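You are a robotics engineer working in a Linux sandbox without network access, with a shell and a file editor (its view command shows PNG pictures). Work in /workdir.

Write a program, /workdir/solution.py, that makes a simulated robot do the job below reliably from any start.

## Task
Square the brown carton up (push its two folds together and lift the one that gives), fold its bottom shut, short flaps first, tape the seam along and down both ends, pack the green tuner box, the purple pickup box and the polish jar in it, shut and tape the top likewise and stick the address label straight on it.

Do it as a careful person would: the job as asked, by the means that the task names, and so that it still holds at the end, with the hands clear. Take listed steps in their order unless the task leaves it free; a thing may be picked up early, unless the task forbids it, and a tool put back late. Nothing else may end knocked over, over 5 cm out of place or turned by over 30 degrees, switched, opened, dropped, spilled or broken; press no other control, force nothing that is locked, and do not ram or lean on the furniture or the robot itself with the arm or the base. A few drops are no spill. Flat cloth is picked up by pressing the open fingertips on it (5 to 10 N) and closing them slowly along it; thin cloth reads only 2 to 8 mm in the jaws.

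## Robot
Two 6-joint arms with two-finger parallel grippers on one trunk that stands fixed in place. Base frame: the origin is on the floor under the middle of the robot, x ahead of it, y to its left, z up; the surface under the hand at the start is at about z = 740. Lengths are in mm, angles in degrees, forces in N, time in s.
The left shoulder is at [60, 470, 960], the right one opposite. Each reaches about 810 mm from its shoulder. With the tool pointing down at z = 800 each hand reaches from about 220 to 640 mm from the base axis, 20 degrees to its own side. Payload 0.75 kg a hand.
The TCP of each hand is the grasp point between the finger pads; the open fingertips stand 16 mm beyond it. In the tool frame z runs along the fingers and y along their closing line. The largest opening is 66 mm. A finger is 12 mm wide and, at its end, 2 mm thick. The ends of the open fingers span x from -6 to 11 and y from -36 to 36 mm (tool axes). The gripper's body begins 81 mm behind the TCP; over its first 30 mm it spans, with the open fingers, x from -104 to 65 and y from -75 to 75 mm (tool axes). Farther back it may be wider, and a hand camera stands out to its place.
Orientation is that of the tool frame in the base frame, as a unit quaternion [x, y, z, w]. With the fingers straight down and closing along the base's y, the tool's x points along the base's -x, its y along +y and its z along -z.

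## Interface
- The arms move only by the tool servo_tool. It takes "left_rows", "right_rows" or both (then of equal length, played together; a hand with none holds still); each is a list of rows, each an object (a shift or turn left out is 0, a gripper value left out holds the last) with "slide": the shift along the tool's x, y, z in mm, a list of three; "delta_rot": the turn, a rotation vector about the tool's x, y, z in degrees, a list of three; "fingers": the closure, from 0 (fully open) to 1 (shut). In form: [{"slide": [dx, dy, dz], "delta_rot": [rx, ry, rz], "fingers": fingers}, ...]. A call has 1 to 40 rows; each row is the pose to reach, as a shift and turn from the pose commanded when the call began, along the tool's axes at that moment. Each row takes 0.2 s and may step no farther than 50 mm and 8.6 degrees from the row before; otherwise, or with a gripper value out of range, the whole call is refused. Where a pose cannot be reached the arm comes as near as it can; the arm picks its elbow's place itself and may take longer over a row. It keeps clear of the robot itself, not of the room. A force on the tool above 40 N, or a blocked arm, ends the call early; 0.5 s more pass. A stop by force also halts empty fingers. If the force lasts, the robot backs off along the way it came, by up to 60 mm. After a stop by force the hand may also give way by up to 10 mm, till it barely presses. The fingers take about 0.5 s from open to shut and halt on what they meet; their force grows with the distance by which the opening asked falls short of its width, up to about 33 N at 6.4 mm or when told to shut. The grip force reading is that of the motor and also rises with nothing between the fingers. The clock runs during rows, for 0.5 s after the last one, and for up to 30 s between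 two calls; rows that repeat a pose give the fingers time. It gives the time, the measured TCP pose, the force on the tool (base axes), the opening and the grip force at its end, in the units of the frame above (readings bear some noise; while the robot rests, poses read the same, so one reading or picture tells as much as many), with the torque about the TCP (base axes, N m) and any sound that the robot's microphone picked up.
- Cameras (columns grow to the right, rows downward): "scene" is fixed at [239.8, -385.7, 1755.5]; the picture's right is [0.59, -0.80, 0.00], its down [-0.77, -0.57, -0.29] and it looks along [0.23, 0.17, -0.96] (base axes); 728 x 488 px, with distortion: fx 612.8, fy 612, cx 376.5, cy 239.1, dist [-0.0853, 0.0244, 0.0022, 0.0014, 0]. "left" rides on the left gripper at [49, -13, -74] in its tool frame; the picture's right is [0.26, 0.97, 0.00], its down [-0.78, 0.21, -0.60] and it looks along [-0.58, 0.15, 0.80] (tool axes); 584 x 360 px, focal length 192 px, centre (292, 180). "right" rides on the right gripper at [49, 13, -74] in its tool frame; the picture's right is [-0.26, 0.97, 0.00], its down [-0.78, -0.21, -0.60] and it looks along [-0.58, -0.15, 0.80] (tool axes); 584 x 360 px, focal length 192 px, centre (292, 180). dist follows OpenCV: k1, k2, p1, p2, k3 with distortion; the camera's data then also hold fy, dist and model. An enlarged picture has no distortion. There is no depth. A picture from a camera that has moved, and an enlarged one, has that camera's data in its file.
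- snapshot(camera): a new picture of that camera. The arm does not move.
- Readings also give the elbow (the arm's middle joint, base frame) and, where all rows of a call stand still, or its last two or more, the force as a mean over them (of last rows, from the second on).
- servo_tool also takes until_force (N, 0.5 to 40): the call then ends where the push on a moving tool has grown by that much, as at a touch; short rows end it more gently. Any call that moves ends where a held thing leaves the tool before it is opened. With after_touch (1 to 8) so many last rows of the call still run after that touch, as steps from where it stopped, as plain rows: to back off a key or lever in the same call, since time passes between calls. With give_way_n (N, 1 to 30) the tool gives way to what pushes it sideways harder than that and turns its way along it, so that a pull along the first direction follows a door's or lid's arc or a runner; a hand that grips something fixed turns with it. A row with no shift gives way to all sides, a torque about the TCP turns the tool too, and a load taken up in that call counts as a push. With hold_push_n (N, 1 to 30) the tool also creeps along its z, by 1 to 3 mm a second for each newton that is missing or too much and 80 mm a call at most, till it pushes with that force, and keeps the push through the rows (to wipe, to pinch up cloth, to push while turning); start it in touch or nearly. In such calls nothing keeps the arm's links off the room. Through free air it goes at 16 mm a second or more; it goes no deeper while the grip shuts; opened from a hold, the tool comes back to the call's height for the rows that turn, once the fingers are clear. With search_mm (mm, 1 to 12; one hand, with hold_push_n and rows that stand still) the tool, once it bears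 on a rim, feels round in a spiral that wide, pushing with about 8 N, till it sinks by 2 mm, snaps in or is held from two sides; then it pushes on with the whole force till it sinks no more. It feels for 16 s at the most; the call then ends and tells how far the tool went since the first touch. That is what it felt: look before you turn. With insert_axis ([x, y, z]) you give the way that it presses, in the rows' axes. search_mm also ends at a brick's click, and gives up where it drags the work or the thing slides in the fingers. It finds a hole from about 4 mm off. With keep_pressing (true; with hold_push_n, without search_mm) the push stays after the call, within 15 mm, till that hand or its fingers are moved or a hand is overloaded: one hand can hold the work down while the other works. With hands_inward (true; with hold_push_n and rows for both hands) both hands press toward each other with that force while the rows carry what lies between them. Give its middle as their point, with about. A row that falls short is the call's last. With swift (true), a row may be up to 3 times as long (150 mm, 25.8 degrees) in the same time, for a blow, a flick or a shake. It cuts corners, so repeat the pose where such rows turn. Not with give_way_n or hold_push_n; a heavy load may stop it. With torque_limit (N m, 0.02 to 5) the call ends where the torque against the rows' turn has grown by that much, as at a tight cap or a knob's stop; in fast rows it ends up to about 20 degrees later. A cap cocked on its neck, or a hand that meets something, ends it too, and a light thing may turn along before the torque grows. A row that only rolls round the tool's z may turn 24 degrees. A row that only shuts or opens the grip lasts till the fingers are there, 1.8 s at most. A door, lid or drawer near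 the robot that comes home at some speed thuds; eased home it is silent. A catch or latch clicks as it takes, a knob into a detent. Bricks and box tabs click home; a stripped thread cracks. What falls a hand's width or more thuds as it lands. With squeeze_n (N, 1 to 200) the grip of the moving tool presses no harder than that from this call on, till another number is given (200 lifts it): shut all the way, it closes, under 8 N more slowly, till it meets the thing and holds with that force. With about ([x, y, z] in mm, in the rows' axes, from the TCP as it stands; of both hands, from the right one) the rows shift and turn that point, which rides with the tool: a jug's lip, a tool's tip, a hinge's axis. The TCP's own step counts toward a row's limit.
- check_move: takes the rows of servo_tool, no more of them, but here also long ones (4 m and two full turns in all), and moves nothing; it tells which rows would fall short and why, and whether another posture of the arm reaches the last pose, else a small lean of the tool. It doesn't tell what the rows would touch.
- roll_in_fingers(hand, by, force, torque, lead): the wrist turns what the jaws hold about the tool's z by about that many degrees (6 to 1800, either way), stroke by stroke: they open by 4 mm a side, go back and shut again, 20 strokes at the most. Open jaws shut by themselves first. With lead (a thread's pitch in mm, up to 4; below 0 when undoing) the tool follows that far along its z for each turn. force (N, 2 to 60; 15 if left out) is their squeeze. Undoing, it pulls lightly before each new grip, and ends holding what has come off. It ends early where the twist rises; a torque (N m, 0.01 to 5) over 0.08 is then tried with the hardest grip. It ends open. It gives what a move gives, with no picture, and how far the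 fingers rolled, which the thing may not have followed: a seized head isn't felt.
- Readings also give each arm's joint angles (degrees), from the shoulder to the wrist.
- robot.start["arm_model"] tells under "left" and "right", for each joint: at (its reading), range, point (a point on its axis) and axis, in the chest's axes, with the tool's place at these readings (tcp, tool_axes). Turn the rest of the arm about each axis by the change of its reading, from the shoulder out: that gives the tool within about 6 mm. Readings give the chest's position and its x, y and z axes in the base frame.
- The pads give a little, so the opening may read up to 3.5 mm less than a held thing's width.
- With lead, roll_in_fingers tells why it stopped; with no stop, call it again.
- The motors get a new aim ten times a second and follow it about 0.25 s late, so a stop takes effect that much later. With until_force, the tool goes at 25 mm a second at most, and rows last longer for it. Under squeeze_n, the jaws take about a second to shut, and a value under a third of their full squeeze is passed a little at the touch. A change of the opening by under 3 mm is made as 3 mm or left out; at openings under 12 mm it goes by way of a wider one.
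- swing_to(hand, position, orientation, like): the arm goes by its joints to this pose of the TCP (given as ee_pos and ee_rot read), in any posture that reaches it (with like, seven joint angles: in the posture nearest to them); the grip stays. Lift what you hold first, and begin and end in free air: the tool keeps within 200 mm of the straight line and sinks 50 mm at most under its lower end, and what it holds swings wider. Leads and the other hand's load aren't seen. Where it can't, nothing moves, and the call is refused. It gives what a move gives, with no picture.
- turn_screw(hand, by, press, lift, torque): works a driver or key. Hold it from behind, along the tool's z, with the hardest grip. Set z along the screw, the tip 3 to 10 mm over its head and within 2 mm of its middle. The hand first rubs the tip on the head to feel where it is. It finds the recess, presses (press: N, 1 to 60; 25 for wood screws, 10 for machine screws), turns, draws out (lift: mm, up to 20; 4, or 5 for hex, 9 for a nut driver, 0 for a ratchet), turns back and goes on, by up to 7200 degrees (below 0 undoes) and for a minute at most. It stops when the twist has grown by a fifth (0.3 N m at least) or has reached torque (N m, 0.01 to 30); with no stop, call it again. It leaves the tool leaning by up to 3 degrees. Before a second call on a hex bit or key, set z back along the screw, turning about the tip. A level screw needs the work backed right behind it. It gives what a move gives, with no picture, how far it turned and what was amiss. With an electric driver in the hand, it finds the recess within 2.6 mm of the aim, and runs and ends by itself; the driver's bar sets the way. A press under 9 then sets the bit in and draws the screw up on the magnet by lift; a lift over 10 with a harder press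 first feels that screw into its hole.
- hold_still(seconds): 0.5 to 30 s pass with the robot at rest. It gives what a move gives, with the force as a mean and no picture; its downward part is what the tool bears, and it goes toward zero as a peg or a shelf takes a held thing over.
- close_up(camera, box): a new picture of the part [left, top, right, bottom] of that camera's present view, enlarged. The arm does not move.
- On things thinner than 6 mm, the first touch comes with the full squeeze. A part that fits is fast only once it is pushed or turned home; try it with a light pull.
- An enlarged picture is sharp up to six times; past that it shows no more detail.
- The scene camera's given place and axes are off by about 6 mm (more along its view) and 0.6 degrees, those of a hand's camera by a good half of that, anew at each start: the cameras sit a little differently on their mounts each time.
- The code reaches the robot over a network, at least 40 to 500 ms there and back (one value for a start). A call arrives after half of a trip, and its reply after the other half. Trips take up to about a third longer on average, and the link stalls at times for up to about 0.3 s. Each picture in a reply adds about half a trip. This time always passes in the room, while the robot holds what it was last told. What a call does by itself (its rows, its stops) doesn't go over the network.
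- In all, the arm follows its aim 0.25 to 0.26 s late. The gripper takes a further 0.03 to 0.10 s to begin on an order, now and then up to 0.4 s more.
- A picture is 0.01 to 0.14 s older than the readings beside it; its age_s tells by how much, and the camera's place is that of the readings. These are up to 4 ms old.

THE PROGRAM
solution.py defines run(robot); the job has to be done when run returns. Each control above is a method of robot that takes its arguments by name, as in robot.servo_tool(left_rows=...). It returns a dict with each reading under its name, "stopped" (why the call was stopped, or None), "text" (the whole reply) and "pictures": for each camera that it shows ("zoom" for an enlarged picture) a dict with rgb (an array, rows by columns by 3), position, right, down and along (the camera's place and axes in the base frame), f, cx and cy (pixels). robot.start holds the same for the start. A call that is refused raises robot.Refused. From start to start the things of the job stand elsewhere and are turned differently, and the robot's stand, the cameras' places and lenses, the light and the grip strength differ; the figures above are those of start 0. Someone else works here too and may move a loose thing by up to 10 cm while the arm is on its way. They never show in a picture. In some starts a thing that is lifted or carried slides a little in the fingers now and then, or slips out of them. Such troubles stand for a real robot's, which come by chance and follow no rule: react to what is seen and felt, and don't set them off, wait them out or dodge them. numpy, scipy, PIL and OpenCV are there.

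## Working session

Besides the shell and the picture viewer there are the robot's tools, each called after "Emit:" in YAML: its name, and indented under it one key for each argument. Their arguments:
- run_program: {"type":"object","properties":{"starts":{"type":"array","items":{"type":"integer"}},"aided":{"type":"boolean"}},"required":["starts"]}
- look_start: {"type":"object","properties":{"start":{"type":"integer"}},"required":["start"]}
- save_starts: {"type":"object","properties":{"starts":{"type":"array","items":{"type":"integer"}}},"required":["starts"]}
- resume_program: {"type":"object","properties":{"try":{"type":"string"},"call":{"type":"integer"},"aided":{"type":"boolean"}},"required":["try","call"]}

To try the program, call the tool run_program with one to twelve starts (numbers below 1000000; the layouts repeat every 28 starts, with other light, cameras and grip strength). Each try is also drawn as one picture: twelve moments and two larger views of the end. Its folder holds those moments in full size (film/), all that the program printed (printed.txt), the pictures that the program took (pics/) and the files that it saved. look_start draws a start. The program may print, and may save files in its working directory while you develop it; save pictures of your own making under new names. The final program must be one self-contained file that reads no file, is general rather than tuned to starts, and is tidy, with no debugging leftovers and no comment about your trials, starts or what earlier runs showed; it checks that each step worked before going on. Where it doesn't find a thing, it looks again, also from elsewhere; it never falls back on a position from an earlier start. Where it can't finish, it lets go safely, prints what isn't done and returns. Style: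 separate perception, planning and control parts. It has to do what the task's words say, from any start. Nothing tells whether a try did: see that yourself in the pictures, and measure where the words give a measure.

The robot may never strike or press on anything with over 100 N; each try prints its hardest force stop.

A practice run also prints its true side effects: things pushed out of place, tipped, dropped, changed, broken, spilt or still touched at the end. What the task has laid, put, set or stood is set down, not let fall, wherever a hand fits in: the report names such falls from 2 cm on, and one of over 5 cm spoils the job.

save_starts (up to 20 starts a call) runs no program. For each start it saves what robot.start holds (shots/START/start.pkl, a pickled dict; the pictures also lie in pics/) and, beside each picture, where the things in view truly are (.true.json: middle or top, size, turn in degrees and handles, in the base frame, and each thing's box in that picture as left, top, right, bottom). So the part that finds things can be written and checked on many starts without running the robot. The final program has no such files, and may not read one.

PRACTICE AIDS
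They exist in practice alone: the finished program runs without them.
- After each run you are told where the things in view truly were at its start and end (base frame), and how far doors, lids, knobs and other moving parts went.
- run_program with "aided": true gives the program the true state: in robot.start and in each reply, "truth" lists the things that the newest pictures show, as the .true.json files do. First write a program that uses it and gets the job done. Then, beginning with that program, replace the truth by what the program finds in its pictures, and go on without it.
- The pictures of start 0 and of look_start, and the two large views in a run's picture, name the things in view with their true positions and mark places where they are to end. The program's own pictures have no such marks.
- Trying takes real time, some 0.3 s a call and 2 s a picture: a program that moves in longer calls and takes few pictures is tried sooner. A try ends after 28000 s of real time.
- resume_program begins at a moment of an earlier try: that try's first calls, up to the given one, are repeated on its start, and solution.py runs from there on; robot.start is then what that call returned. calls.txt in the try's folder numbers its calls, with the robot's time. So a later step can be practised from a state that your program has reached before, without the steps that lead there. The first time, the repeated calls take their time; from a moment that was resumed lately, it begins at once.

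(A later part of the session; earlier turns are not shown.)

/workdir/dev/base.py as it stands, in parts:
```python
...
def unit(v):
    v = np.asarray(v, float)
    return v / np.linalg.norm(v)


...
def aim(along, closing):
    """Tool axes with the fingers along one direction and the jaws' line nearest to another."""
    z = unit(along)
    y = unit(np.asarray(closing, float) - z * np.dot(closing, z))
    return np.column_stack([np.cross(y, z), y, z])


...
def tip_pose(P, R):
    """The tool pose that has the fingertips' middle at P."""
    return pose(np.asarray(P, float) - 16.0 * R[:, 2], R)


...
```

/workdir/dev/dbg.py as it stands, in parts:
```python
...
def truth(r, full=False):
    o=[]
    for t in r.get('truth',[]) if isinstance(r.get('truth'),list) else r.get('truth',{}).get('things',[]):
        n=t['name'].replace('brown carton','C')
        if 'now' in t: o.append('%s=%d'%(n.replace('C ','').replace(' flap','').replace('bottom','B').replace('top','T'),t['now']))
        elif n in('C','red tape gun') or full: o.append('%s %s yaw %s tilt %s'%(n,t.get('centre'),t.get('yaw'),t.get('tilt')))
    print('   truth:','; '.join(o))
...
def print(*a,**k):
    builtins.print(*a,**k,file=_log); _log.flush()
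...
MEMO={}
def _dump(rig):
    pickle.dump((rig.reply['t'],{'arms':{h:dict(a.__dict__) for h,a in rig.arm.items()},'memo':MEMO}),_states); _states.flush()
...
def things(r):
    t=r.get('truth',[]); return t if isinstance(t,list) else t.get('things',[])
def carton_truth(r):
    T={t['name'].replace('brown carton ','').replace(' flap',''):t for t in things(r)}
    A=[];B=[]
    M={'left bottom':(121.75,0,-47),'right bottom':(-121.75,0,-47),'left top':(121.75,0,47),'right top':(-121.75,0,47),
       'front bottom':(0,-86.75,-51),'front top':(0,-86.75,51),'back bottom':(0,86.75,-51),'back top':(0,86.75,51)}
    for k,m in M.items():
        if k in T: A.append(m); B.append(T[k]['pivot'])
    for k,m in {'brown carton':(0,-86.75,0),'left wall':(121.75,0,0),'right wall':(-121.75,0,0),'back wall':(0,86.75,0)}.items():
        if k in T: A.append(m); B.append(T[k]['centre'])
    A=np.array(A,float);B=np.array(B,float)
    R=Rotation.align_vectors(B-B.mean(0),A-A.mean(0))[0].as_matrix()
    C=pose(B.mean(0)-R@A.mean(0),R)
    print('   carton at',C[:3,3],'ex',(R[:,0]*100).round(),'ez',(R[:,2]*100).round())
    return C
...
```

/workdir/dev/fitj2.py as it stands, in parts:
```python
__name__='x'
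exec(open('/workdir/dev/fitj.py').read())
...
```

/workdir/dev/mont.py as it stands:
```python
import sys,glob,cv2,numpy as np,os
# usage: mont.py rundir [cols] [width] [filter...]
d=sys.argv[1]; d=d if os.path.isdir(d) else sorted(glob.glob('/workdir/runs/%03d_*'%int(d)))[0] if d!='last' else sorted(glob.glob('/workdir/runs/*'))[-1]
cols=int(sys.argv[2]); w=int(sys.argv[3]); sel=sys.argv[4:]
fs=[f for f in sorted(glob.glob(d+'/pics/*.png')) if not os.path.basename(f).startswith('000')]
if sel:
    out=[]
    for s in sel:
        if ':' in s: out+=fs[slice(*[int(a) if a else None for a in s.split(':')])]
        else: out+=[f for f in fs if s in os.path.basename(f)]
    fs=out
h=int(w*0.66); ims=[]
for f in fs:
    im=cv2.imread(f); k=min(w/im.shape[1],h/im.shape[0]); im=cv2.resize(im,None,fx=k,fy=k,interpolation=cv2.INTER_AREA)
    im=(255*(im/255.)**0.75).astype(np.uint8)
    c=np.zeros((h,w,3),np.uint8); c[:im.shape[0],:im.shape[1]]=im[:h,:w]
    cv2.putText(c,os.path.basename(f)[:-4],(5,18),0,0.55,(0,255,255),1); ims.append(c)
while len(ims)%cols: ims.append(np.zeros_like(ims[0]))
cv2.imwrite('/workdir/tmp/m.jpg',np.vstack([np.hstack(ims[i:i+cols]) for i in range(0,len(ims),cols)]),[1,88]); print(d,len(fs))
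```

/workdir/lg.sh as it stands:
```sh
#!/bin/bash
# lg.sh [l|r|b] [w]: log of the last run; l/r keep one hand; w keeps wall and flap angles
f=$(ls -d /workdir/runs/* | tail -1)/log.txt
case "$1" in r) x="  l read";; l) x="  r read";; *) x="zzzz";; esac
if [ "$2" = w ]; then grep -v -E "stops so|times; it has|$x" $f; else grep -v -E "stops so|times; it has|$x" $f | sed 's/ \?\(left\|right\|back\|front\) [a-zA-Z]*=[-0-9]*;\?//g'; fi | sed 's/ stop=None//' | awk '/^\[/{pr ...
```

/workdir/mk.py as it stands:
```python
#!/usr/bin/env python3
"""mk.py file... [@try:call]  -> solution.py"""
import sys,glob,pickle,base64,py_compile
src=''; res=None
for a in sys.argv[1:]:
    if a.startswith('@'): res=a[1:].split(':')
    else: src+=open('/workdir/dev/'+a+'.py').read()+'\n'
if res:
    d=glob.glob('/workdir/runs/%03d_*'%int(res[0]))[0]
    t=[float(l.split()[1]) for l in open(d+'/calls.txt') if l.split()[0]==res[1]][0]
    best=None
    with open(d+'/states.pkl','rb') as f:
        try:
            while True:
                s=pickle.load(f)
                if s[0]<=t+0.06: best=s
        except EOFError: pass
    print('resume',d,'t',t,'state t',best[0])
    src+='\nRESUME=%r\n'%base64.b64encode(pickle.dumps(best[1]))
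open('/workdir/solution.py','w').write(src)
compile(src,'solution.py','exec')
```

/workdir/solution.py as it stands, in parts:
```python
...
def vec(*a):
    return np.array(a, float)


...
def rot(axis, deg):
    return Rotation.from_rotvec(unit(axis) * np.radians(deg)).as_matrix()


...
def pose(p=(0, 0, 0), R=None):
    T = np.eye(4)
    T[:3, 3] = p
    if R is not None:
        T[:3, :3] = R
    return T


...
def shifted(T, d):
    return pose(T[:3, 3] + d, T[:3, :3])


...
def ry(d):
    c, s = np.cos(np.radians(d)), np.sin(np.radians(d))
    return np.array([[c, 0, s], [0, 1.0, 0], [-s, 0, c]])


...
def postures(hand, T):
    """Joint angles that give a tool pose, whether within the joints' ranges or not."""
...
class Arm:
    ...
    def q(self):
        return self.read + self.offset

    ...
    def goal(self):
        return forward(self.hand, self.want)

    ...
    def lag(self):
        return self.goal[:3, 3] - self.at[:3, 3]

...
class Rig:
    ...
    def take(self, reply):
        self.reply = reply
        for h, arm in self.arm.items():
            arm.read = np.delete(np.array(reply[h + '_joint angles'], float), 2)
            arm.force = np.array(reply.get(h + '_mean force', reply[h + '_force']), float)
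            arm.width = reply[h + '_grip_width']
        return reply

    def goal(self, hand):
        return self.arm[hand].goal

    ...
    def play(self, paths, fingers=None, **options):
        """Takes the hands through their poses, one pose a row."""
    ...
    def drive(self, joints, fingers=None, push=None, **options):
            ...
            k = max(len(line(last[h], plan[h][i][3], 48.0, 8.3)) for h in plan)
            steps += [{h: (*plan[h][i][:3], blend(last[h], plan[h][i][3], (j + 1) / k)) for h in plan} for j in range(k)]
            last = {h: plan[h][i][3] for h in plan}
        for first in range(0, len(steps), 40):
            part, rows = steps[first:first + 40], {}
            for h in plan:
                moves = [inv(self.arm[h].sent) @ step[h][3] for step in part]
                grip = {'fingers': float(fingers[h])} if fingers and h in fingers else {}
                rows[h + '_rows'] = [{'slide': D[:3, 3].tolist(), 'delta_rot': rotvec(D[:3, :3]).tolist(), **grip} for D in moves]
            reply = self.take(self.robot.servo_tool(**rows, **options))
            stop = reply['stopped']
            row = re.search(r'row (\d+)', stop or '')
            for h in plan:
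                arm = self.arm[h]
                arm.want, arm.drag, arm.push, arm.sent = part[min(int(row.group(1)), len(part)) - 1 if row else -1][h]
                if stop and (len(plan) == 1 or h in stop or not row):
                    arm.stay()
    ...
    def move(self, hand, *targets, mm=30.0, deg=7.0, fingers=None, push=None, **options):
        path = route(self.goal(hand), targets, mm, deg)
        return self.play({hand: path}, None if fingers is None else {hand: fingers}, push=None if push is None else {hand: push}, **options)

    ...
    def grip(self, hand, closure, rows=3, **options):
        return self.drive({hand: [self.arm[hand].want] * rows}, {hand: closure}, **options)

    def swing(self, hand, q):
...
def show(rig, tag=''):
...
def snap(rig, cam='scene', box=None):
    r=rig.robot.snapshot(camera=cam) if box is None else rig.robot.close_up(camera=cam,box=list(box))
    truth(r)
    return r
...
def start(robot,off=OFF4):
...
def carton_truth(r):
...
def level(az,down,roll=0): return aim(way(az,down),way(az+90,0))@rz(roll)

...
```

View /workdir/tmp/m.jpg

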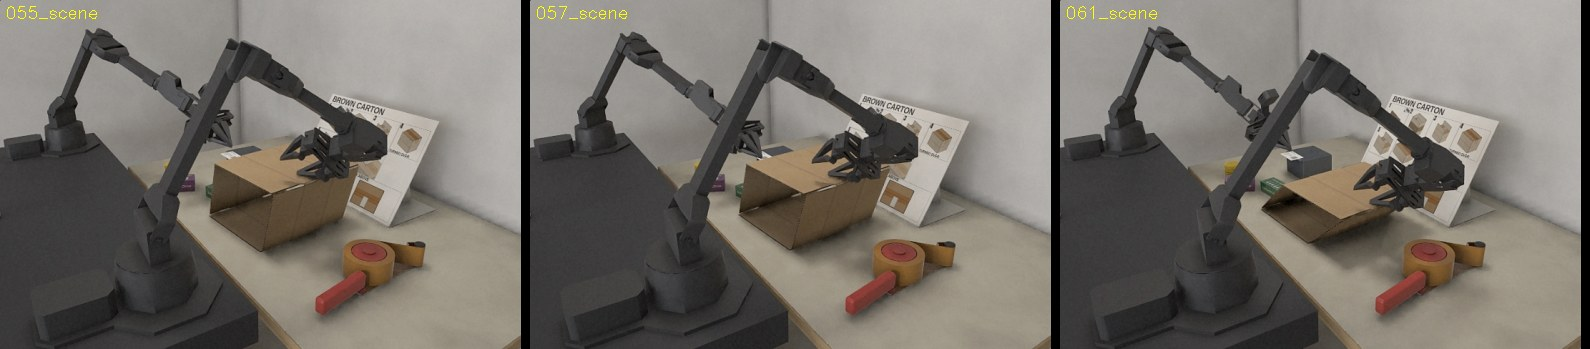

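```bash
cd /workdir; cat > dev/e4.py <<'E'
def run(robot):
    rig=start(robot); show(rig,'resume')
    r=snap(rig); C=carton_truth(r); c=C[:3,3]
    g=vec(-105,-122,0)
    def H(cx,cy,phi,back=0,up=0,t=25):
        a=np.radians(phi); z=740+132*np.sin(a)+88.5*np.cos(a)+up
        T=pose((cx,cy,z),ry(phi))@pose(g,level(0,t))
        return T@pose((0,0,-back))
    rig.move('right',shifted(rig.goal('right'),(0,0,70)),fingers=0)
    T=shifted(H(c[0],c[1],0,55),(15,0,160)); rig.swing('right',postures('right',T)[0]); show(rig,'above')
    rig.move('right',shifted(H(c[0],c[1],0,55),(0,0,100)),H(c[0],c[1],0,55),mm=15); show(rig,'before'); carton_truth(snap(rig))
    rig.move('right',H(c[0],c[1],0),mm=10); rig.grip('right',1); show(rig,'gripped'); carton_truth(snap(rig))
    def go(a,b):
        rig.play({'right':[H(c[0]+(440-c[0])*p/90,c[1]+(-215-c[1])*p/90,p,0,6*np.sin(np.radians(p))) for p in np.arange(a+3,b+1,3)]}); show(rig,'turned %d'%b); carton_truth(snap(rig))
    go(0,30); go(30,60); go(60,90)
    rig.grip('right',0.5); rig.move('right',H(440,-215,90,70,6),mm=10); show(rig,'off'); carton_truth(snap(rig))
E
./mk.py base dbg e4 @11:28; cat > sim.sh <<'E'
#!/bin/bash
# offline: evaluate python with solution.py loaded
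cd /workdir/tmp; python3 -c "
exec(open('/workdir/solution.py').read())
from builtins import print
np.set_printoptions(precision=0,suppress=True)
$1"
E
chmod +x sim.sh; ./sim.sh "
for phi in (0,30,60,90):
  for back in (0,55):
    a=np.radians(phi); T=pose((473,-245,740+132*np.sin(a)+88.5*np.cos(a)),ry(phi))@pose((-105,-122,0),level(0,25))@pose((0,0,-back)); print(phi,back,postures('right',T)[0],apply(T,(0,0,-200)))"
```

```text
resume /workdir/runs/011_start4 t 48.0 state t 47.7
0 0 [  39.   23.  159. -141.   66. -179.] [ 187. -367.  913.]
0 55 [  53.   14.  166. -127.   65. -180.] [ 137. -367.  936.]
30 0 [ 26. -15. 138. -33.  28.  52.] [ 267. -367. 1099.]
30 55 [ 30. -25. 137. -27.  40.  47.] [ 236. -367. 1144.]
60 0 [ 17.   1. 102.  -2.  72.  17.] [ 403. -367. 1189.]
60 55 [17. -1. 94. -1. 82. 17.] [ 398. -367. 1244.]
90 0 [ 12.  32.  63.   5. 110.  12.] [ 558. -367. 1158.]
90 55 [ 11.  39.  41.   6. 125.  13.] [ 581. -367. 1208.]
```

```bash
cd /workdir; ./sim.sh "
for t in (30,35,40):
 for phi,back in ((0,55),(0,0),(10,0),(20,0),(90,0),(90,50)):
    a=np.radians(phi); T=pose((473-33*phi/90,-245+30*phi/90,740+132*np.sin(a)+88.5*np.cos(a)),ry(phi))@pose((-105,-122,0),level(0,t))@pose((0,0,-back)); print(t,phi,back,postures('right',T)[0],apply(T,(0,0,-200)))"
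```

```text
30 0 55 [  50.    6.  166. -126.   55.  172.] [ 147. -367.  956.]
30 0 0 [  37.   18.  158. -141.   57.  177.] [ 195. -367.  928.]
30 10 0 [  35.   -3.  155. -120.   31.  148.] [ 213. -364.  997.]
30 20 0 [ 32. -12. 147. -63.  22.  87.] [ 238. -360. 1057.]
30 90 0 [ 15.  30.  68.   8. 111.  16.] [ 540. -337. 1150.]
30 90 50 [ 15.  36.  50.   9. 124.  18.] [ 565. -337. 1194.]
35 0 55 [  46.   -1.  164. -122.   44.  162.] [ 159. -367.  975.]
35 0 0 [  36.   13.  157. -140.   47.  172.] [ 204. -367.  943.]
35 10 0 [  33.   -4.  152. -108.   24.  134.] [ 225. -364. 1010.]
35 20 0 [ 30. -12. 143. -45.  24.  67.] [ 252. -360. 1068.]
35 90 0 [ 15.  33.  64.  10. 117.  17.] [ 555. -337. 1141.]
35 90 50 [ 14.  41.  42.  11. 130.  19.] [ 583. -337. 1182.]
40 0 55 [  42.   -6.  161. -115.   35.  150.] [ 173. -367.  992.]
40 0 0 [  34.    9.  156. -136.   38.  166.] [ 215. -367.  957.]
40 10 0 [ 31.  -6. 150. -89.  19. 114.] [ 237. -364. 1022.]
40 20 0 [ 28. -11. 140. -31.  27.  52.] [ 267. -360. 1077.]
40 90 0 [ 15.  37.  60.  11. 122.  17.] [ 569. -337. 1130.]
40 90 50 [ 14.  47.  34.  13. 138.  21.] [ 601. -337. 1169.]
```

```bash
cd /workdir; sed -i 's/up=0,t=25/up=0,t=35/; s/H(440,-215,90,70,6)/H(440,-215,90,0,60)/; s/440/430/g' dev/e4.py; ./mk.py base dbg e4 @11:28
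```

```text
resume /workdir/runs/011_start4 t 48.0 state t 47.7
```

Emit:
resume_program:
  try: "011_start4"
  call: 28
  aided: true

```text
start 4: the program ran to its end; ended at 74 s after 17 calls; force stops 0; side effects: none; picture: runs/021_start4/film.png
truly, at the start (base frame, mm): brown carton middle [445.0, -115.0, 742.0], turned -90.0 degrees; green tuner box middle [444.0, 108.0, 757.0], turned 102.0 degrees; brown carton inside top [400.0, -115.0, 828.0], turned -90.0 degrees; purple pickup box middle [332.0, 126.0, 759.0], turned 155.0 degrees; polish jar middle [353.0, 249.0, 761.0], turned -56.0 degrees; address label middle [516.0, 125.0, 815.0], turned -90.0 degrees; label feeder middle [576.0, 125.0, 777.0], turned -90.0 degrees; brown carton left bottom flap middle [355.0, -80.0, 749.0], turned to 0.0 degrees (shut 90.0, open 0.0); brown carton front bottom flap middle [351.0, -115.0, 742.0], turned to 0.0 degrees (shut 90.0, open 0.0); brown carton back bottom flap middle [351.0, -285.0, 752.0], turned to 0.0 degrees (shut 90.0, open 0.0); brown carton left wall middle [445.0, -80.0, 749.0], turned to 2.0 degrees (shut 90.0, open 0.0); brown carton back wall middle [445.0, -285.0, 752.0], turned to 178.0 degrees (shut 90.0, open 0.0); brown carton right bottom flap middle [355.0, -320.0, 745.0], turned to -0.0 degrees (shut 90.0, open 0.0); brown carton right wall middle [445.0, -320.0, 745.0], turned to 2.0 degrees (shut 90.0, open 0.0); brown carton left top flap middle [535.0, -80.0, 749.0], turned to 0.0 degrees (shut 90.0, open 0.0); brown carton front top flap middle [539.0, -115.0, 742.0], turned to 0.0 degrees (shut 90.0, open 0.0)
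truly, at the end (base frame, mm): brown carton middle [346.0, -217.0, 876.0], turned -93.0 degrees; green tuner box middle [412.0, -25.0, 757.0], turned 104.0 degrees; brown carton inside top [433.0, -222.0, 921.0], turned -93.0 degrees; purple pickup box middle [332.0, 126.0, 759.0], turned 155.0 degrees; polish jar middle [353.0, 249.0, 761.0], turned -56.0 degrees; address label middle [516.0, 125.0, 815.0], turned -90.0 degrees; brown carton right bottom flap middle [427.0, -340.0, 966.0], turned to -0.5 degrees (shut 90.0, open 0.0); brown carton front bottom flap middle [346.0, -217.0, 970.0], turned to 0.1 degrees (shut 90.0, open 0.0); brown carton right wall middle [427.0, -340.0, 876.0], turned to 92.3 degrees (shut 90.0, open 0.0); brown carton back bottom flap middle [520.0, -219.0, 970.0], turned to 0.1 degrees (shut 90.0, open 0.0); brown carton back wall middle [520.0, -219.0, 876.0], turned to 87.7 degrees (shut 90.0, open 0.0); brown carton left bottom flap middle [440.0, -98.0, 966.0], turned to 1.3 degrees (shut 90.0, open 0.0); brown carton right top flap middle [427.0, -340.0, 787.0], turned to -0.0 degrees (shut 90.0, open 0.0); brown carton left wall middle [440.0, -97.0, 876.0], turned to 92.3 degrees (shut 90.0, open 0.0); brown carton front top flap middle [347.0, -217.0, 783.0], turned to 1.5 degrees (shut 90.0, open 0.0); brown carton back top flap middle [520.0, -219.0, 783.0], turned to 0.0 degrees (shut 90.0, open 0.0)
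truly, parts that move: brown carton left bottom flap turns from 90 (shut) to 0 (open) degrees: 0 at the start, 0 to 1.3 on the way, 1.3 at the end; brown carton front bottom flap turns from 90 (shut) to 0 (open) degrees: 0 at the start, 0 to 0.1 on the way, 0.1 at the end; brown carton back bottom flap turns from 90 (shut) to 0 (open) degrees: 0 at the start, 0 to 0.1 on the way, 0.1 at the end; brown carton left wall turns from 90 (shut) to 0 (open) degrees: 2 at the start, 2 to 134.9 on the way, 92.3 at the end; brown carton back wall turns from 90 (shut) to 0 (open) degrees: 178 at the start, 45.1 to 178 on the way, 87.7 at the end; brown carton right bottom flap turns from 90 (shut) to 0 (open) degrees: -0 at the start, -1.7 to 2 on the way, -0.5 at the end; brown carton right wall turns from 90 (shut) to 0 (open) degrees: 2 at the start, 2 to 134.9 on the way, 92.3 at the end; brown carton left top flap turns from 90 (shut) to 0 (open) degrees: 0 at the start, 0 to 0 on the way, 0 at the end
```

```bash
cd /workdir; ./lg.sh r w; python3 dev/mont.py last 3 530 -6:
```

```text
[resume] t=48.0   r read tip [ 443 -346  934] lag [0 0 0] rot [0 0 0] F [-1  2 -8] w 66.0 q [   2    9  106   35   66 -105]
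   truth: C [473.0, -238.0, 742.0] yaw -90.0 tilt 0; back wall=94; back B=0; right wall=85; right B=1; back T=0; right T=0; front B=0; red tape gun [464.0, -541.0, 769.0] yaw 10.0 tilt 0; left wall=85; left B=1
   carton at [ 473.3 -245.2  828.8] ex [ -1. 100.   3.] ez [100.   1.   0.]
[above] t=53.0   r read tip [ 352 -367 1008] lag [-1  0  3] rot [0 0 0] F [7 7 3] w 66.0 q [ 42 -35 146 -59  40  79]
[before] t=56.2   r read tip [ 336 -367  852] lag [ 0  0 -1] rot [0 0 0] F [3 2 6] w 66.0 q [  46   -2  164 -122   44  162]
   truth: C [473.0, -238.0, 742.0] yaw -90.0 tilt 0; right B=1; back B=0; right wall=85; front B=0; back wall=94; right T=0; red tape gun [464.0, -541.0, 769.0] yaw 10.0 tilt 0; left B=1; back T=0; left wall=85
   carton at [ 473.3 -245.2  828.8] ex [ -1. 100.   3.] ez [100.   1.   0.]
[gripped] t=60.3   r read tip [ 383 -368  819] lag [-2  1  1] rot [1 0 0] F [-5 -4  5] w 2.5 q [  35   14  157 -140   48  172]
   truth: C [474.0, -246.0, 742.0] yaw -89.0 tilt 0; right B=0; right wall=89; back B=0; front B=0; back wall=90; right T=0; red tape gun [464.0, -541.0, 769.0] yaw 10.0 tilt 0; left B=1; back T=0; front T=0
   carton at [ 473.7 -246.3  829. ] ex [ -1. 100.   0.] ez [100.   1.   0.]
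[turned 30] t=63.4   r read tip [ 373 -358  921] lag [2 1 2] rot [0 0 0] F [-7 -3 -5] w 2.4 q [ 27 -14 133 -17  39  38]
   truth: C [419.0, -239.0, 807.0] yaw -92.0 tilt 30; right B=-1; right wall=90; front B=0; back B=0; back wall=89; right T=0; left B=1; front T=2; back T=0; left wall=90
   carton at [ 462.3 -239.5  882.6] ex [  4. 100.  -1.] ez [ 87.  -4. -50.]
[turned 60] t=66.4   r read tip [ 389 -348  976] lag [1 1 2] rot [0 0 0] F [-12  -3  -5] w 2.4 q [19  3 99  2 82 19]
   truth: C [376.0, -228.0, 857.0] yaw -94.0 tilt 60; right B=-1; right wall=92; front B=0; back B=0; back wall=87; right T=0; left B=1; front T=2; back T=0; left wall=92
   carton at [ 450.5 -228.9  900.9] ex [  5. 100.  -1.] ez [ 50.  -3. -86.]
[turned 90] t=69.5   r read tip [ 417 -338  971] lag [ 3  1 -1] rot [0 0 0] F [-17  -4  -5] w 2.4 q [ 15  30  68  10 116  17]
   truth: C [346.0, -216.0, 878.0] yaw -93.0 tilt 90; right B=0; right wall=92; front B=0; back B=0; back wall=87; right T=0; left B=1; front T=1; back T=0; left wall=92
   carton at [ 432.8 -217.   877.5] ex [  4. 100.  -1.] ez [  -0.   -1. -100.]
[off] t=73.2   r read tip [ 421 -338 1024] lag [0 1 0] rot [0 0 0] F [-7 -2 -7] w 33.4 q [ 15  30  58  11 125  19]
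   truth: C [346.0, -217.0, 876.0] yaw -93.0 tilt 90; right B=0; front B=0; right wall=92; back B=0; back wall=87; left B=1; right T=0; left wall=92; front T=1; back T=0
   carton at [ 433.  -218.2  876.3] ex [  4. 100.  -0.] ez [  -0.   -0. -100.]
/workdir/runs/021_start4 6
```

View /workdir/tmp/m.jpg

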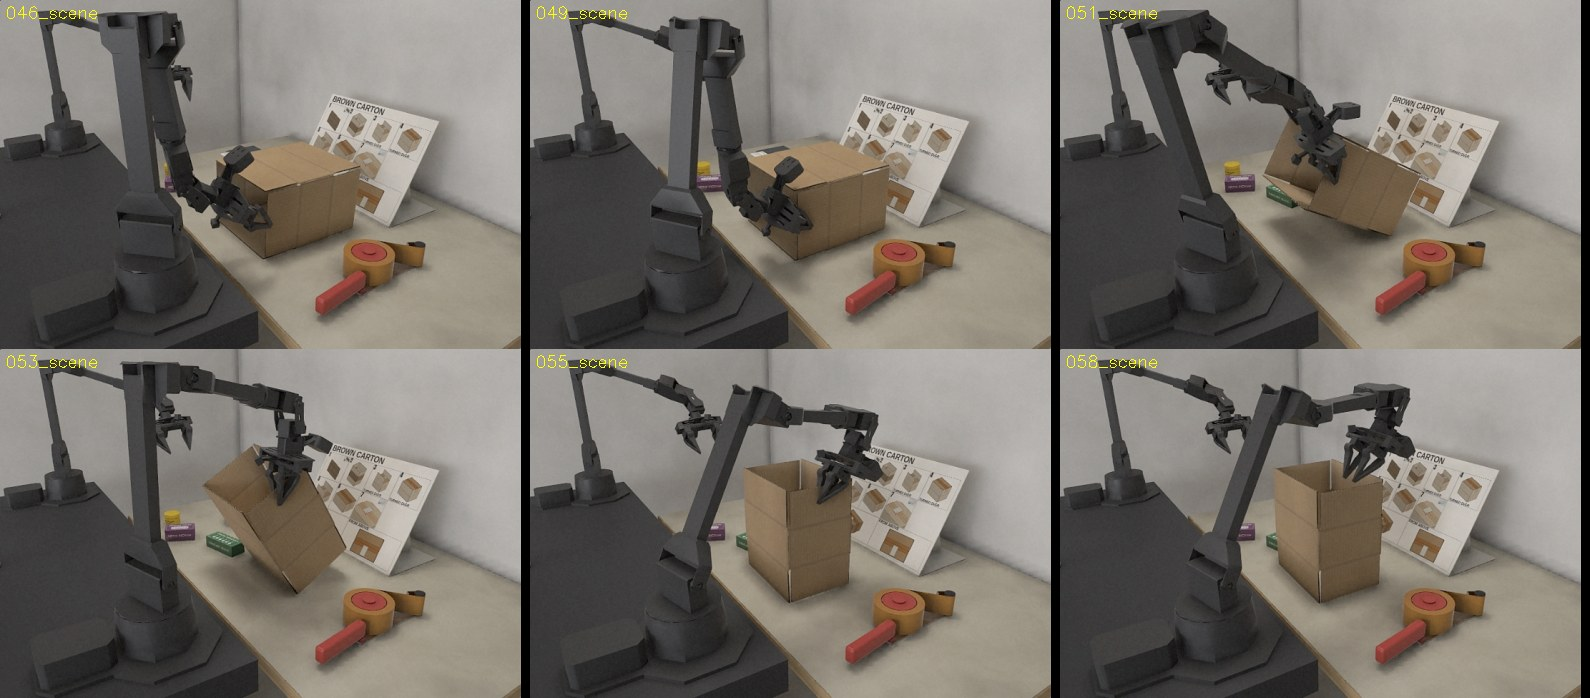

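```bash
cd /workdir; cat >> dev/dbg.py <<'E'
def upright(C):
    """level frame of a standing carton: x along the seam toward the left, z up, origin on the hinge plane of the upper short flaps"""
    ex=C[:3,0]*np.sign(C[1,0]); ex=unit(ex*(1,1,0))
    return pose(C[:3,3]+47*Z,np.column_stack([ex,np.cross(Z,ex),Z]))
E
cat > dev/e4.py <<'E'
def run(robot):
    rig=start(robot)
    r=snap(rig); U=upright(carton_truth(r))
    def H(a,r=62,off=8):
        s,c=np.sin(np.radians(a)),np.cos(np.radians(a))
        return U@tip_pose((-121.75+r*s-off*c,0,r*c+2*s),aim(-Z,Y))
    rig.move('right',shifted(rig.goal('right'),(0,0,20)))
    T=H(-25); rig.move('right',shifted(T,(0,0,75)),T,fingers=0.5); show(rig,'beside')
    a0=-25
    for a in (0,20,45,90,135):
        rig.play({'right':[H(x) for x in np.arange(a0+5,a+1,5)]}); a0=a; show(rig,'a %d'%a); carton_truth(snap(rig))
    rig.move('right',shifted(H(135),(0,20,160)),mm=12); show(rig,'off'); carton_truth(snap(rig))
E
./mk.py base dbg e4 @21:$(tail -1 runs/021*/calls.txt | cut -d' ' -f1); tail -1 runs/021*/calls.txt;  ./sim.sh "
for z in (880,980,1060): print(postures('right',tip_pose((430,-350,z),aim(-Z,-X))))"
```

```text
resume /workdir/runs/021_start4 t 73.5 state t 73.2
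45 73.5 s snapshot
[array([ 18.,  13., 106.,   0.,  62., -72.]), array([  18.,   13.,  106., -180.,  -62.,  108.])]
[array([ 18.,   7.,  94.,   0.,  79., -72.]), array([  18.,    7.,   94., -180.,  -79.,  108.])]
[array([ 18.,   6.,  80.,   0.,  95., -72.]), array([  18.,    6.,   80., -180.,  -95.,  108.])]
```

Emit:
resume_program:
  try: "021_start4"
  call: 45
  aided: true

```text
start 4: the program crashed; ended at 74 s after 1 calls; force stops 0; side effects: none; picture: runs/022_start4/film.png
truly, at the start (base frame, mm): brown carton middle [445.0, -115.0, 742.0], turned -90.0 degrees; green tuner box middle [444.0, 108.0, 757.0], turned 102.0 degrees; brown carton inside top [400.0, -115.0, 828.0], turned -90.0 degrees; purple pickup box middle [332.0, 126.0, 759.0], turned 155.0 degrees; polish jar middle [353.0, 249.0, 761.0], turned -56.0 degrees; address label middle [516.0, 125.0, 815.0], turned -90.0 degrees; label feeder middle [576.0, 125.0, 777.0], turned -90.0 degrees; brown carton left bottom flap middle [355.0, -80.0, 749.0], turned to 0.0 degrees (shut 90.0, open 0.0); brown carton front bottom flap middle [351.0, -115.0, 742.0], turned to 0.0 degrees (shut 90.0, open 0.0); brown carton back bottom flap middle [351.0, -285.0, 752.0], turned to 0.0 degrees (shut 90.0, open 0.0); brown carton left wall middle [445.0, -80.0, 749.0], turned to 2.0 degrees (shut 90.0, open 0.0); brown carton back wall middle [445.0, -285.0, 752.0], turned to 178.0 degrees (shut 90.0, open 0.0); brown carton right bottom flap middle [355.0, -320.0, 745.0], turned to -0.0 degrees (shut 90.0, open 0.0); brown carton right wall middle [445.0, -320.0, 745.0], turned to 2.0 degrees (shut 90.0, open 0.0); brown carton left top flap middle [535.0, -80.0, 749.0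], turned to 0.0 degrees (shut 90.0, open 0.0); brown carton front top flap middle [539.0, -115.0, 742.0], turned to 0.0 degrees (shut 90.0, open 0.0)
truly, at the end (base frame, mm): brown carton middle [346.0, -217.0, 876.0], turned -93.0 degrees; green tuner box middle [412.0, -25.0, 757.0], turned 104.0 degrees; purple pickup box middle [332.0, 126.0, 759.0], turned 155.0 degrees; polish jar middle [353.0, 249.0, 761.0], turned -56.0 degrees; address label middle [516.0, 125.0, 815.0], turned -90.0 degrees; brown carton right bottom flap middle [427.0, -340.0, 966.0], turned to -0.5 degrees (shut 90.0, open 0.0); brown carton front bottom flap middle [346.0, -217.0, 970.0], turned to 0.1 degrees (shut 90.0, open 0.0); brown carton right wall middle [427.0, -340.0, 876.0], turned to 92.3 degrees (shut 90.0, open 0.0); brown carton back bottom flap middle [520.0, -219.0, 970.0], turned to 0.1 degrees (shut 90.0, open 0.0); brown carton back wall middle [520.0, -219.0, 876.0], turned to 87.7 degrees (shut 90.0, open 0.0); brown carton left bottom flap middle [440.0, -98.0, 966.0], turned to 1.3 degrees (shut 90.0, open 0.0); brown carton right top flap middle [427.0, -340.0, 787.0], turned to -0.0 degrees (shut 90.0, open 0.0); brown carton left wall middle [440.0, -97.0, 876.0], turned to 92.3 degrees (shut 90.0, open 0.0); brown carton front top flap middle [347.0, -217.0, 783.0], turned to 1.5 degrees (shut 90.0, open 0.0); brown carton back top flap middle [520.0, -219.0, 783.0], turned to 0.0 degrees (shut 90.0, open 0.0); label feeder middle [576.0, 125.0, 777.0], turned -90.0 degrees
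truly, parts that move: brown carton left bottom flap turns from 90 (shut) to 0 (open) degrees: 0 at the start, 0 to 1.3 on the way, 1.3 at the end; brown carton front bottom flap turns from 90 (shut) to 0 (open) degrees: 0 at the start, 0 to 0.1 on the way, 0.1 at the end; brown carton back bottom flap turns from 90 (shut) to 0 (open) degrees: 0 at the start, 0 to 0.1 on the way, 0.1 at the end; brown carton left wall turns from 90 (shut) to 0 (open) degrees: 2 at the start, 2 to 134.9 on the way, 92.3 at the end; brown carton back wall turns from 90 (shut) to 0 (open) degrees: 178 at the start, 45.1 to 178 on the way, 87.7 at the end; brown carton right bottom flap turns from 90 (shut) to 0 (open) degrees: -0 at the start, -1.7 to 2 on the way, -0.5 at the end; brown carton right wall turns from 90 (shut) to 0 (open) degrees: 2 at the start, 2 to 134.9 on the way, 92.3 at the end; brown carton left top flap turns from 90 (shut) to 0 (open) degrees: 0 at the start, 0 to 0 on the way, 0 at the end
Traceback (most recent call last):
  File "solution.py", line 435, in run
    rig.move('right',shifted(rig.goal('right'),(0,0,20)))
    ~~~~~~~~^^^^^^^^^^^^^^^^^^^^^^^^^^^^^^^^^^^^^^^^^^^^^
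  File "solution.py", line 292, in move
    return self.play({hand: path}, None if fingers is None else {hand: fingers}, push=None if push is None else {hand: push}, **options)
           ~~~~~~~~~^^^^^^^^^^^^^^^^^^^^^^^^^^^^^^^^^^^^^^^^^^^^^^^^^^^^^^^^^^^^^^^^^^^^^^^^^^^^^^^^^^^^^^^^^^^^^^^^^^^^^^^^^^^^^^^^^^^^
  File "solution.py", line 255, in play
    raise Trouble('the %s hand cannot reach' % h)
<run_path>.Trouble: the right hand cannot reach
```

```bash
cd /workdir; ./lg.sh r w; python3 dev/mont.py last 3 530 -6:
```

```text
   truth: C [346.0, -217.0, 876.0] yaw -93.0 tilt 90; right B=0; front B=0; right wall=92; back B=0; back wall=87; left B=1; right T=0; left wall=92; front T=1; back T=0
   carton at [ 433.  -218.2  876.3] ex [  4. 100.  -0.] ez [  -0.   -0. -100.]
unreachable right [[ 15  30  58  11 126  19]
 [ 15  31  53  11 130  20]]
/workdir/runs/022_start4 2
```

View /workdir/tmp/m.jpg

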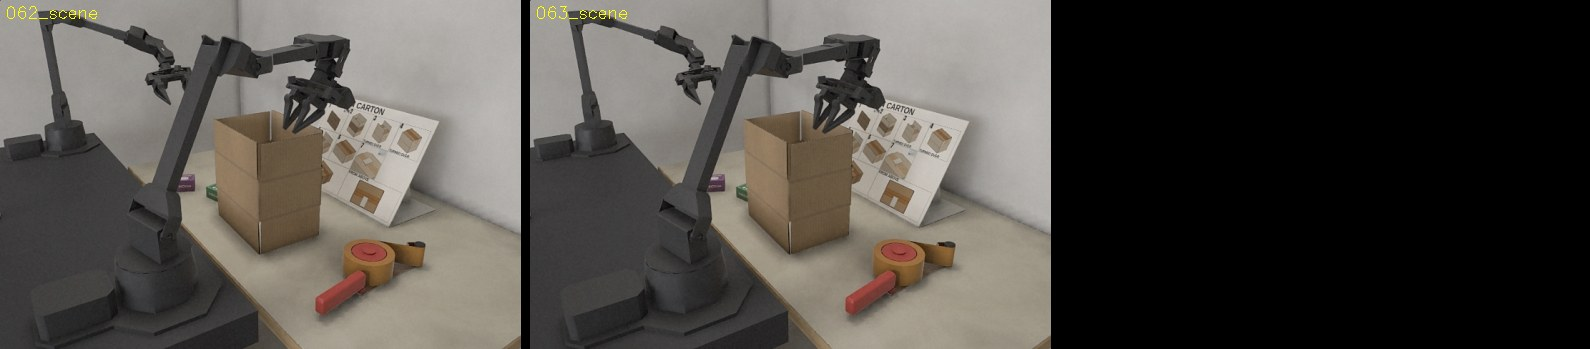

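```bash
cd /workdir; cat > dry.py <<'E'
#!/usr/bin/env python3
import os,sys,json,glob; os.chdir('/workdir/tmp')
g={'__name__':'sol'}; exec(open('/workdir/solution.py').read(),g)
np,pickle,base64=g['np'],g['pickle'],g['base64']
class Mock:
    def __init__(s):
        s.t=0
        if g['RESUME']:
            st=pickle.loads(base64.b64decode(g['RESUME'])); s.sent={h:st['arms'][h]['sent'] for h in g['HANDS']}; s.q={h:st['arms'][h]['read'] for h in g['HANDS']}; s.truth=st['memo'].get('truth',[])
        else:
            d=pickle.load(open('/workdir/shots/4/start.pkl','rb')); s.q={h:np.delete(np.array(d[h+'_joint angles']),2) for h in g['HANDS']}; s.sent={h:g['forward'](h,s.q[h]) for h in g['HANDS']}
            s.truth=json.load(open('/workdir/shots/4/pics/000_scene.true.json'))['things']
        if os.path.exists('/workdir/tmp/truth.pkl') and not s.truth: s.truth=pickle.load(open('/workdir/tmp/truth.pkl','rb'))
        s.pics=pickle.load(open('/workdir/shots/4/start.pkl','rb'))['pictures']; s.start=s.reply()
    def reply(s):
        r={'t':s.t,'stopped':None,'text':'','truth':s.truth,'pictures':dict(s.pics,zoom=s.pics['scene'])}
        for h in g['HANDS']: r.update({h+'_joint angles':np.insert(s.q[h],2,0),h+'_force':[0,0,0],h+'_torque':[0,0,0],h+'_grip_width':22.0})
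        return r
    def servo_tool(s,**k):
        for h in g['HANDS']:
            for row in k.get(h+'_rows',[]):
                T=s.sent[h]@g['pose'](row['slide'],g['from_rotvec'](row['delta_rot'])); q=g['follow'](h,[T],s.q[h])
                if q is None: print('short',h)
                else: s.q[h]=q[0]
            if h+'_rows' in k: s.sent[h]=T; n=len(k[h+'_rows'])
        s.t+=0.2*n+0.8; return s.reply()
    def swing_to(s,hand,position,orientation,like):
        s.sent[hand]=g['pose'](position,g['Rotation'].from_quat(orientation).as_matrix()); s.q[hand]=np.delete(np.array(like),2); s.t+=3; return s.reply()
    def snapshot(s,**k): return s.reply()
    close_up=hold_still=snapshot
try: g['run'](Mock()); print('dry ok')
except Exception as e:
    import traceback; print(''.join(traceback.format_exc().splitlines(True)[-8:])[-700:]); os.system('tail -22 log.txt | cut -c1-170'); open('/workdir/solution.py','a').write('\n'); sys.exit(1)
if len(sys.argv)>1: os.system("grep -E '^\\[|read' log.txt | grep -v '%s read' | cut -c1-170 | paste - - | sed 's/lag.* w / /; s/stop=None//'"%{'r':'l','l':'r'}[sys.argv[1]])
E
chmod +x dry.py
python3 - <<'E'
d=open('/workdir/dev/dbg.py').read()
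d=d.replace("    truth(r)\n    return r","    truth(r); MEMO['truth']=things(r); _dump(rig)\n    return r")
open('/workdir/dev/dbg.py','w').write(d)
import pickle
pickle.dump([{'name':'brown carton','centre':[346,-217,876]},{'name':'brown carton back wall','centre':[520,-219,876]},{'name':'brown carton left wall','centre':[440,-97,876]},{'name':'brown carton right wall','centre':[427,-340,876]}],open('/workdir/tmp/truth.pkl','wb'))
E
sed -i "s/rig.move('right',shifted(rig.goal('right'),(0,0,20)))/rig.move('right',tip_pose((425,-345,1050),level(0,100)))/" dev/e4.py; ./mk.py base dbg e4 @21:45; ./dry.py r
```

```text
resume /workdir/runs/021_start4 t 73.5 state t 73.2
[beside] t=5.6 	   r read tip [ 427 -374  978]  22.0 q [ 15   5  97   0  78 -73]
[a 0] t=7.4 	   r read tip [ 429 -345  989]  22.0 q [ 19   6  93   0  80 -69]
[a 20] t=9.0 	   r read tip [ 430 -323  986]  22.0 q [ 21   8  91   0  80 -66]
[a 45] t=10.8 	   r read tip [ 432 -298  973]  22.0 q [ 25  10  91   0  78 -63]
[a 90] t=13.4 	   r read tip [ 429 -276  926]  22.0 q [ 28  14  94   0  71 -60]
[a 135] t=16.0 	   r read tip [ 430 -291  881]  22.0 q [ 26  16 100   0  63 -62]
[off] t=19.6 	   r read tip [ 429 -268 1049]  22.0 q [ 29  11  74   0  93 -59]
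dry ok
```

Emit:
resume_program:
  try: "021_start4"
  call: 45
  aided: true

```text
start 4: the program ran to its end; ended at 95 s after 15 calls; force stops 0; side effects: none; picture: runs/023_start4/film.png
truly, at the start (base frame, mm): brown carton middle [445.0, -115.0, 742.0], turned -90.0 degrees; green tuner box middle [444.0, 108.0, 757.0], turned 102.0 degrees; brown carton inside top [400.0, -115.0, 828.0], turned -90.0 degrees; purple pickup box middle [332.0, 126.0, 759.0], turned 155.0 degrees; polish jar middle [353.0, 249.0, 761.0], turned -56.0 degrees; address label middle [516.0, 125.0, 815.0], turned -90.0 degrees; label feeder middle [576.0, 125.0, 777.0], turned -90.0 degrees; brown carton left bottom flap middle [355.0, -80.0, 749.0], turned to 0.0 degrees (shut 90.0, open 0.0); brown carton front bottom flap middle [351.0, -115.0, 742.0], turned to 0.0 degrees (shut 90.0, open 0.0); brown carton back bottom flap middle [351.0, -285.0, 752.0], turned to 0.0 degrees (shut 90.0, open 0.0); brown carton left wall middle [445.0, -80.0, 749.0], turned to 2.0 degrees (shut 90.0, open 0.0); brown carton back wall middle [445.0, -285.0, 752.0], turned to 178.0 degrees (shut 90.0, open 0.0); brown carton right bottom flap middle [355.0, -320.0, 745.0], turned to -0.0 degrees (shut 90.0, open 0.0); brown carton right wall middle [445.0, -320.0, 745.0], turned to 2.0 degrees (shut 90.0, open 0.0); brown carton left top flap middle [535.0, -80.0, 749.0], turned to 0.0 degrees (shut 90.0, open 0.0); brown carton front top flap middle [539.0, -115.0, 742.0], turned to 0.0 degrees (shut 90.0, open 0.0)
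truly, at the end (base frame, mm): brown carton middle [348.0, -129.0, 876.0], turned -86.0 degrees; green tuner box middle [414.0, 47.0, 757.0], turned 87.0 degrees; brown carton inside top [435.0, -123.0, 921.0], turned -86.0 degrees; purple pickup box middle [332.0, 126.0, 759.0], turned 155.0 degrees; polish jar middle [353.0, 249.0, 761.0], turned -56.0 degrees; address label middle [516.0, 125.0, 815.0], turned -90.0 degrees; brown carton right bottom flap middle [442.0, -255.0, 966.0], turned to 0.3 degrees (shut 90.0, open 0.0); brown carton right wall middle [443.0, -255.0, 876.0], turned to 83.0 degrees (shut 90.0, open 0.0); brown carton back bottom flap middle [522.0, -138.0, 970.0], turned to 0.1 degrees (shut 90.0, open 0.0); brown carton front bottom flap middle [348.0, -129.0, 970.0], turned to 0.1 degrees (shut 90.0, open 0.0); brown carton back wall middle [522.0, -138.0, 876.0], turned to 97.0 degrees (shut 90.0, open 0.0); brown carton left bottom flap middle [427.0, -13.0, 966.0], turned to 1.2 degrees (shut 90.0, open 0.0); brown carton left wall middle [427.0, -12.0, 876.0], turned to 83.0 degrees (shut 90.0, open 0.0); brown carton right top flap middle [442.0, -255.0, 787.0], turned to -0.0 degrees (shut 90.0, open 0.0); label feeder middle [576.0, 125.0, 777.0], turned -90.0 degrees; brown carton back top flap middle [521.0, -138.0, 783.0], turned to 0.9 degrees (shut 90.0, open 0.0)
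truly, parts that move: brown carton left bottom flap turns from 90 (shut) to 0 (open) degrees: 0 at the start, 0 to 1.3 on the way, 1.2 at the end; brown carton front bottom flap turns from 90 (shut) to 0 (open) degrees: 0 at the start, 0 to 0.1 on the way, 0.1 at the end; brown carton back bottom flap turns from 90 (shut) to 0 (open) degrees: 0 at the start, 0 to 0.1 on the way, 0.1 at the end; brown carton left wall turns from 90 (shut) to 0 (open) degrees: 2 at the start, 2 to 92.3 on the way, 83 at the end; brown carton back wall turns from 90 (shut) to 0 (open) degrees: 178 at the start, 87.7 to 178 on the way, 97 at the end; brown carton right bottom flap turns from 90 (shut) to 0 (open) degrees: -0 at the start, -0.5 to 10.8 on the way, 0.3 at the end; brown carton right wall turns from 90 (shut) to 0 (open) degrees: 2 at the start, 2 to 92.3 on the way, 83 at the end; brown carton left top flap turns from 90 (shut) to 0 (open) degrees: 0 at the start, 0 to 0 on the way, 0 at the end
```

```bash
cd /workdir; ./lg.sh r w; python3 dev/mont.py last 3 530 -6:
```

```text
   truth: C [346.0, -217.0, 876.0] yaw -93.0 tilt 90; right B=0; front B=0; right wall=92; back B=0; back wall=87; left B=1; right T=0; left wall=92; front T=1; back T=0
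   carton at [ 433.  -218.2  876.3] ex [  4. 100.  -0.] ez [  -0.   -0. -100.]
[beside] t=79.4   r read tip [ 427 -373  980] lag [ 0  0 -1] rot [0 0 0] F [0 1 5] w 33.4 q [ 15   5  96   0  79 -73]
[a 0] t=81.1   r read tip [ 427 -347  984] lag [ 1 -1  1] rot [0 0 0] F [-12  -5  -6] w 33.4 q [ 18   6  94   0  80 -69]
   truth: C [347.0, -210.0, 876.0] yaw -93.0 tilt 90; right B=0; right wall=89; front B=0; back B=0; back wall=90; right T=0; left B=1; front T=1; back T=0; left wall=89; red tape gun [464.0, -541.0, 769.0] yaw 10.0 tilt 0
   carton at [ 433.5 -214.   876.3] ex [  5. 100.  -0.] ez [  -0.   -0. -100.]
[a 20] t=82.9   r read tip [ 429 -328  983] lag [ 0  2 -1] rot [0 0 0] F [-11  -7  -2] w 33.4 q [ 21   8  92   0  80 -66]
   truth: C [347.0, -206.0, 876.0] yaw -92.0 tilt 90; right B=10; right wall=89; front B=0; back B=0; back wall=90; right T=0; left B=1; front T=1; back T=0; left wall=89
   carton at [ 434.  -210.   876.3] ex [  4. 100.  -0.] ez [   0.   -0. -100.]
[a 45] t=85.0   r read tip [ 430 -303  970] lag [ 0  1 -1] rot [0 0 0] F [-10  -7   0] w 33.4 q [ 24  10  91   0  79 -63]
   truth: C [346.0, -171.0, 876.0] yaw -90.0 tilt 90; right B=7; right wall=87; back B=0; front B=0; back wall=92; right T=0; left B=1; back T=0; front T=1; left wall=87
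   carton at [ 433.2 -175.   876.3] ex [  2. 100.  -0.] ez [   0.   -0. -100.]
[a 90] t=87.8   r read tip [ 430 -278  926] lag [ 1  0 -1] rot [0 0 0] F [ 4 -1  6] w 33.4 q [ 27  14  94   0  72 -60]
   truth: C [345.0, -132.0, 876.0] yaw -86.0 tilt 90; right B=5; right wall=83; right T=0; back B=0; front B=0; back wall=96; back T=0; front T=1; left B=1; left wall=83
   carton at [ 432.  -135.5  876.3] ex [ -2. 100.  -0.] ez [   0.   -0. -100.]
[a 135] t=90.7   r read tip [ 439 -283  903] lag [ -8  -7 -22] rot [-2  3  0] F [11  6 34] w 33.4 q [ 26  14  99   1  63 -62]
   truth: C [349.0, -132.0, 880.0] yaw -86.0 tilt 90; right wall=83; right B=2; right T=0; back wall=97; back B=0; front B=0; back T=2; front T=-1; left B=1; left wall=83
   carton at [ 436.5 -136.1  879.6] ex [ -3. 100.   3.] ez [   1.    3. -100.]
[off] t=94.5   r read tip [ 428 -271 1041] lag [2 0 0] rot [0 0 0] F [-12  -7  -7] w 33.4 q [ 28  12  75   0  93 -59]
   truth: C [348.0, -129.0, 876.0] yaw -86.0 tilt 90; right B=0; right wall=83; back B=0; front B=0; back wall=97; left B=1; left wall=83; right T=0; back T=0
   carton at [ 435.4 -134.2  876.1] ex [ -2. 100.  -1.] ez [   1.   -1. -100.]
/workdir/runs/023_start4 6
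```

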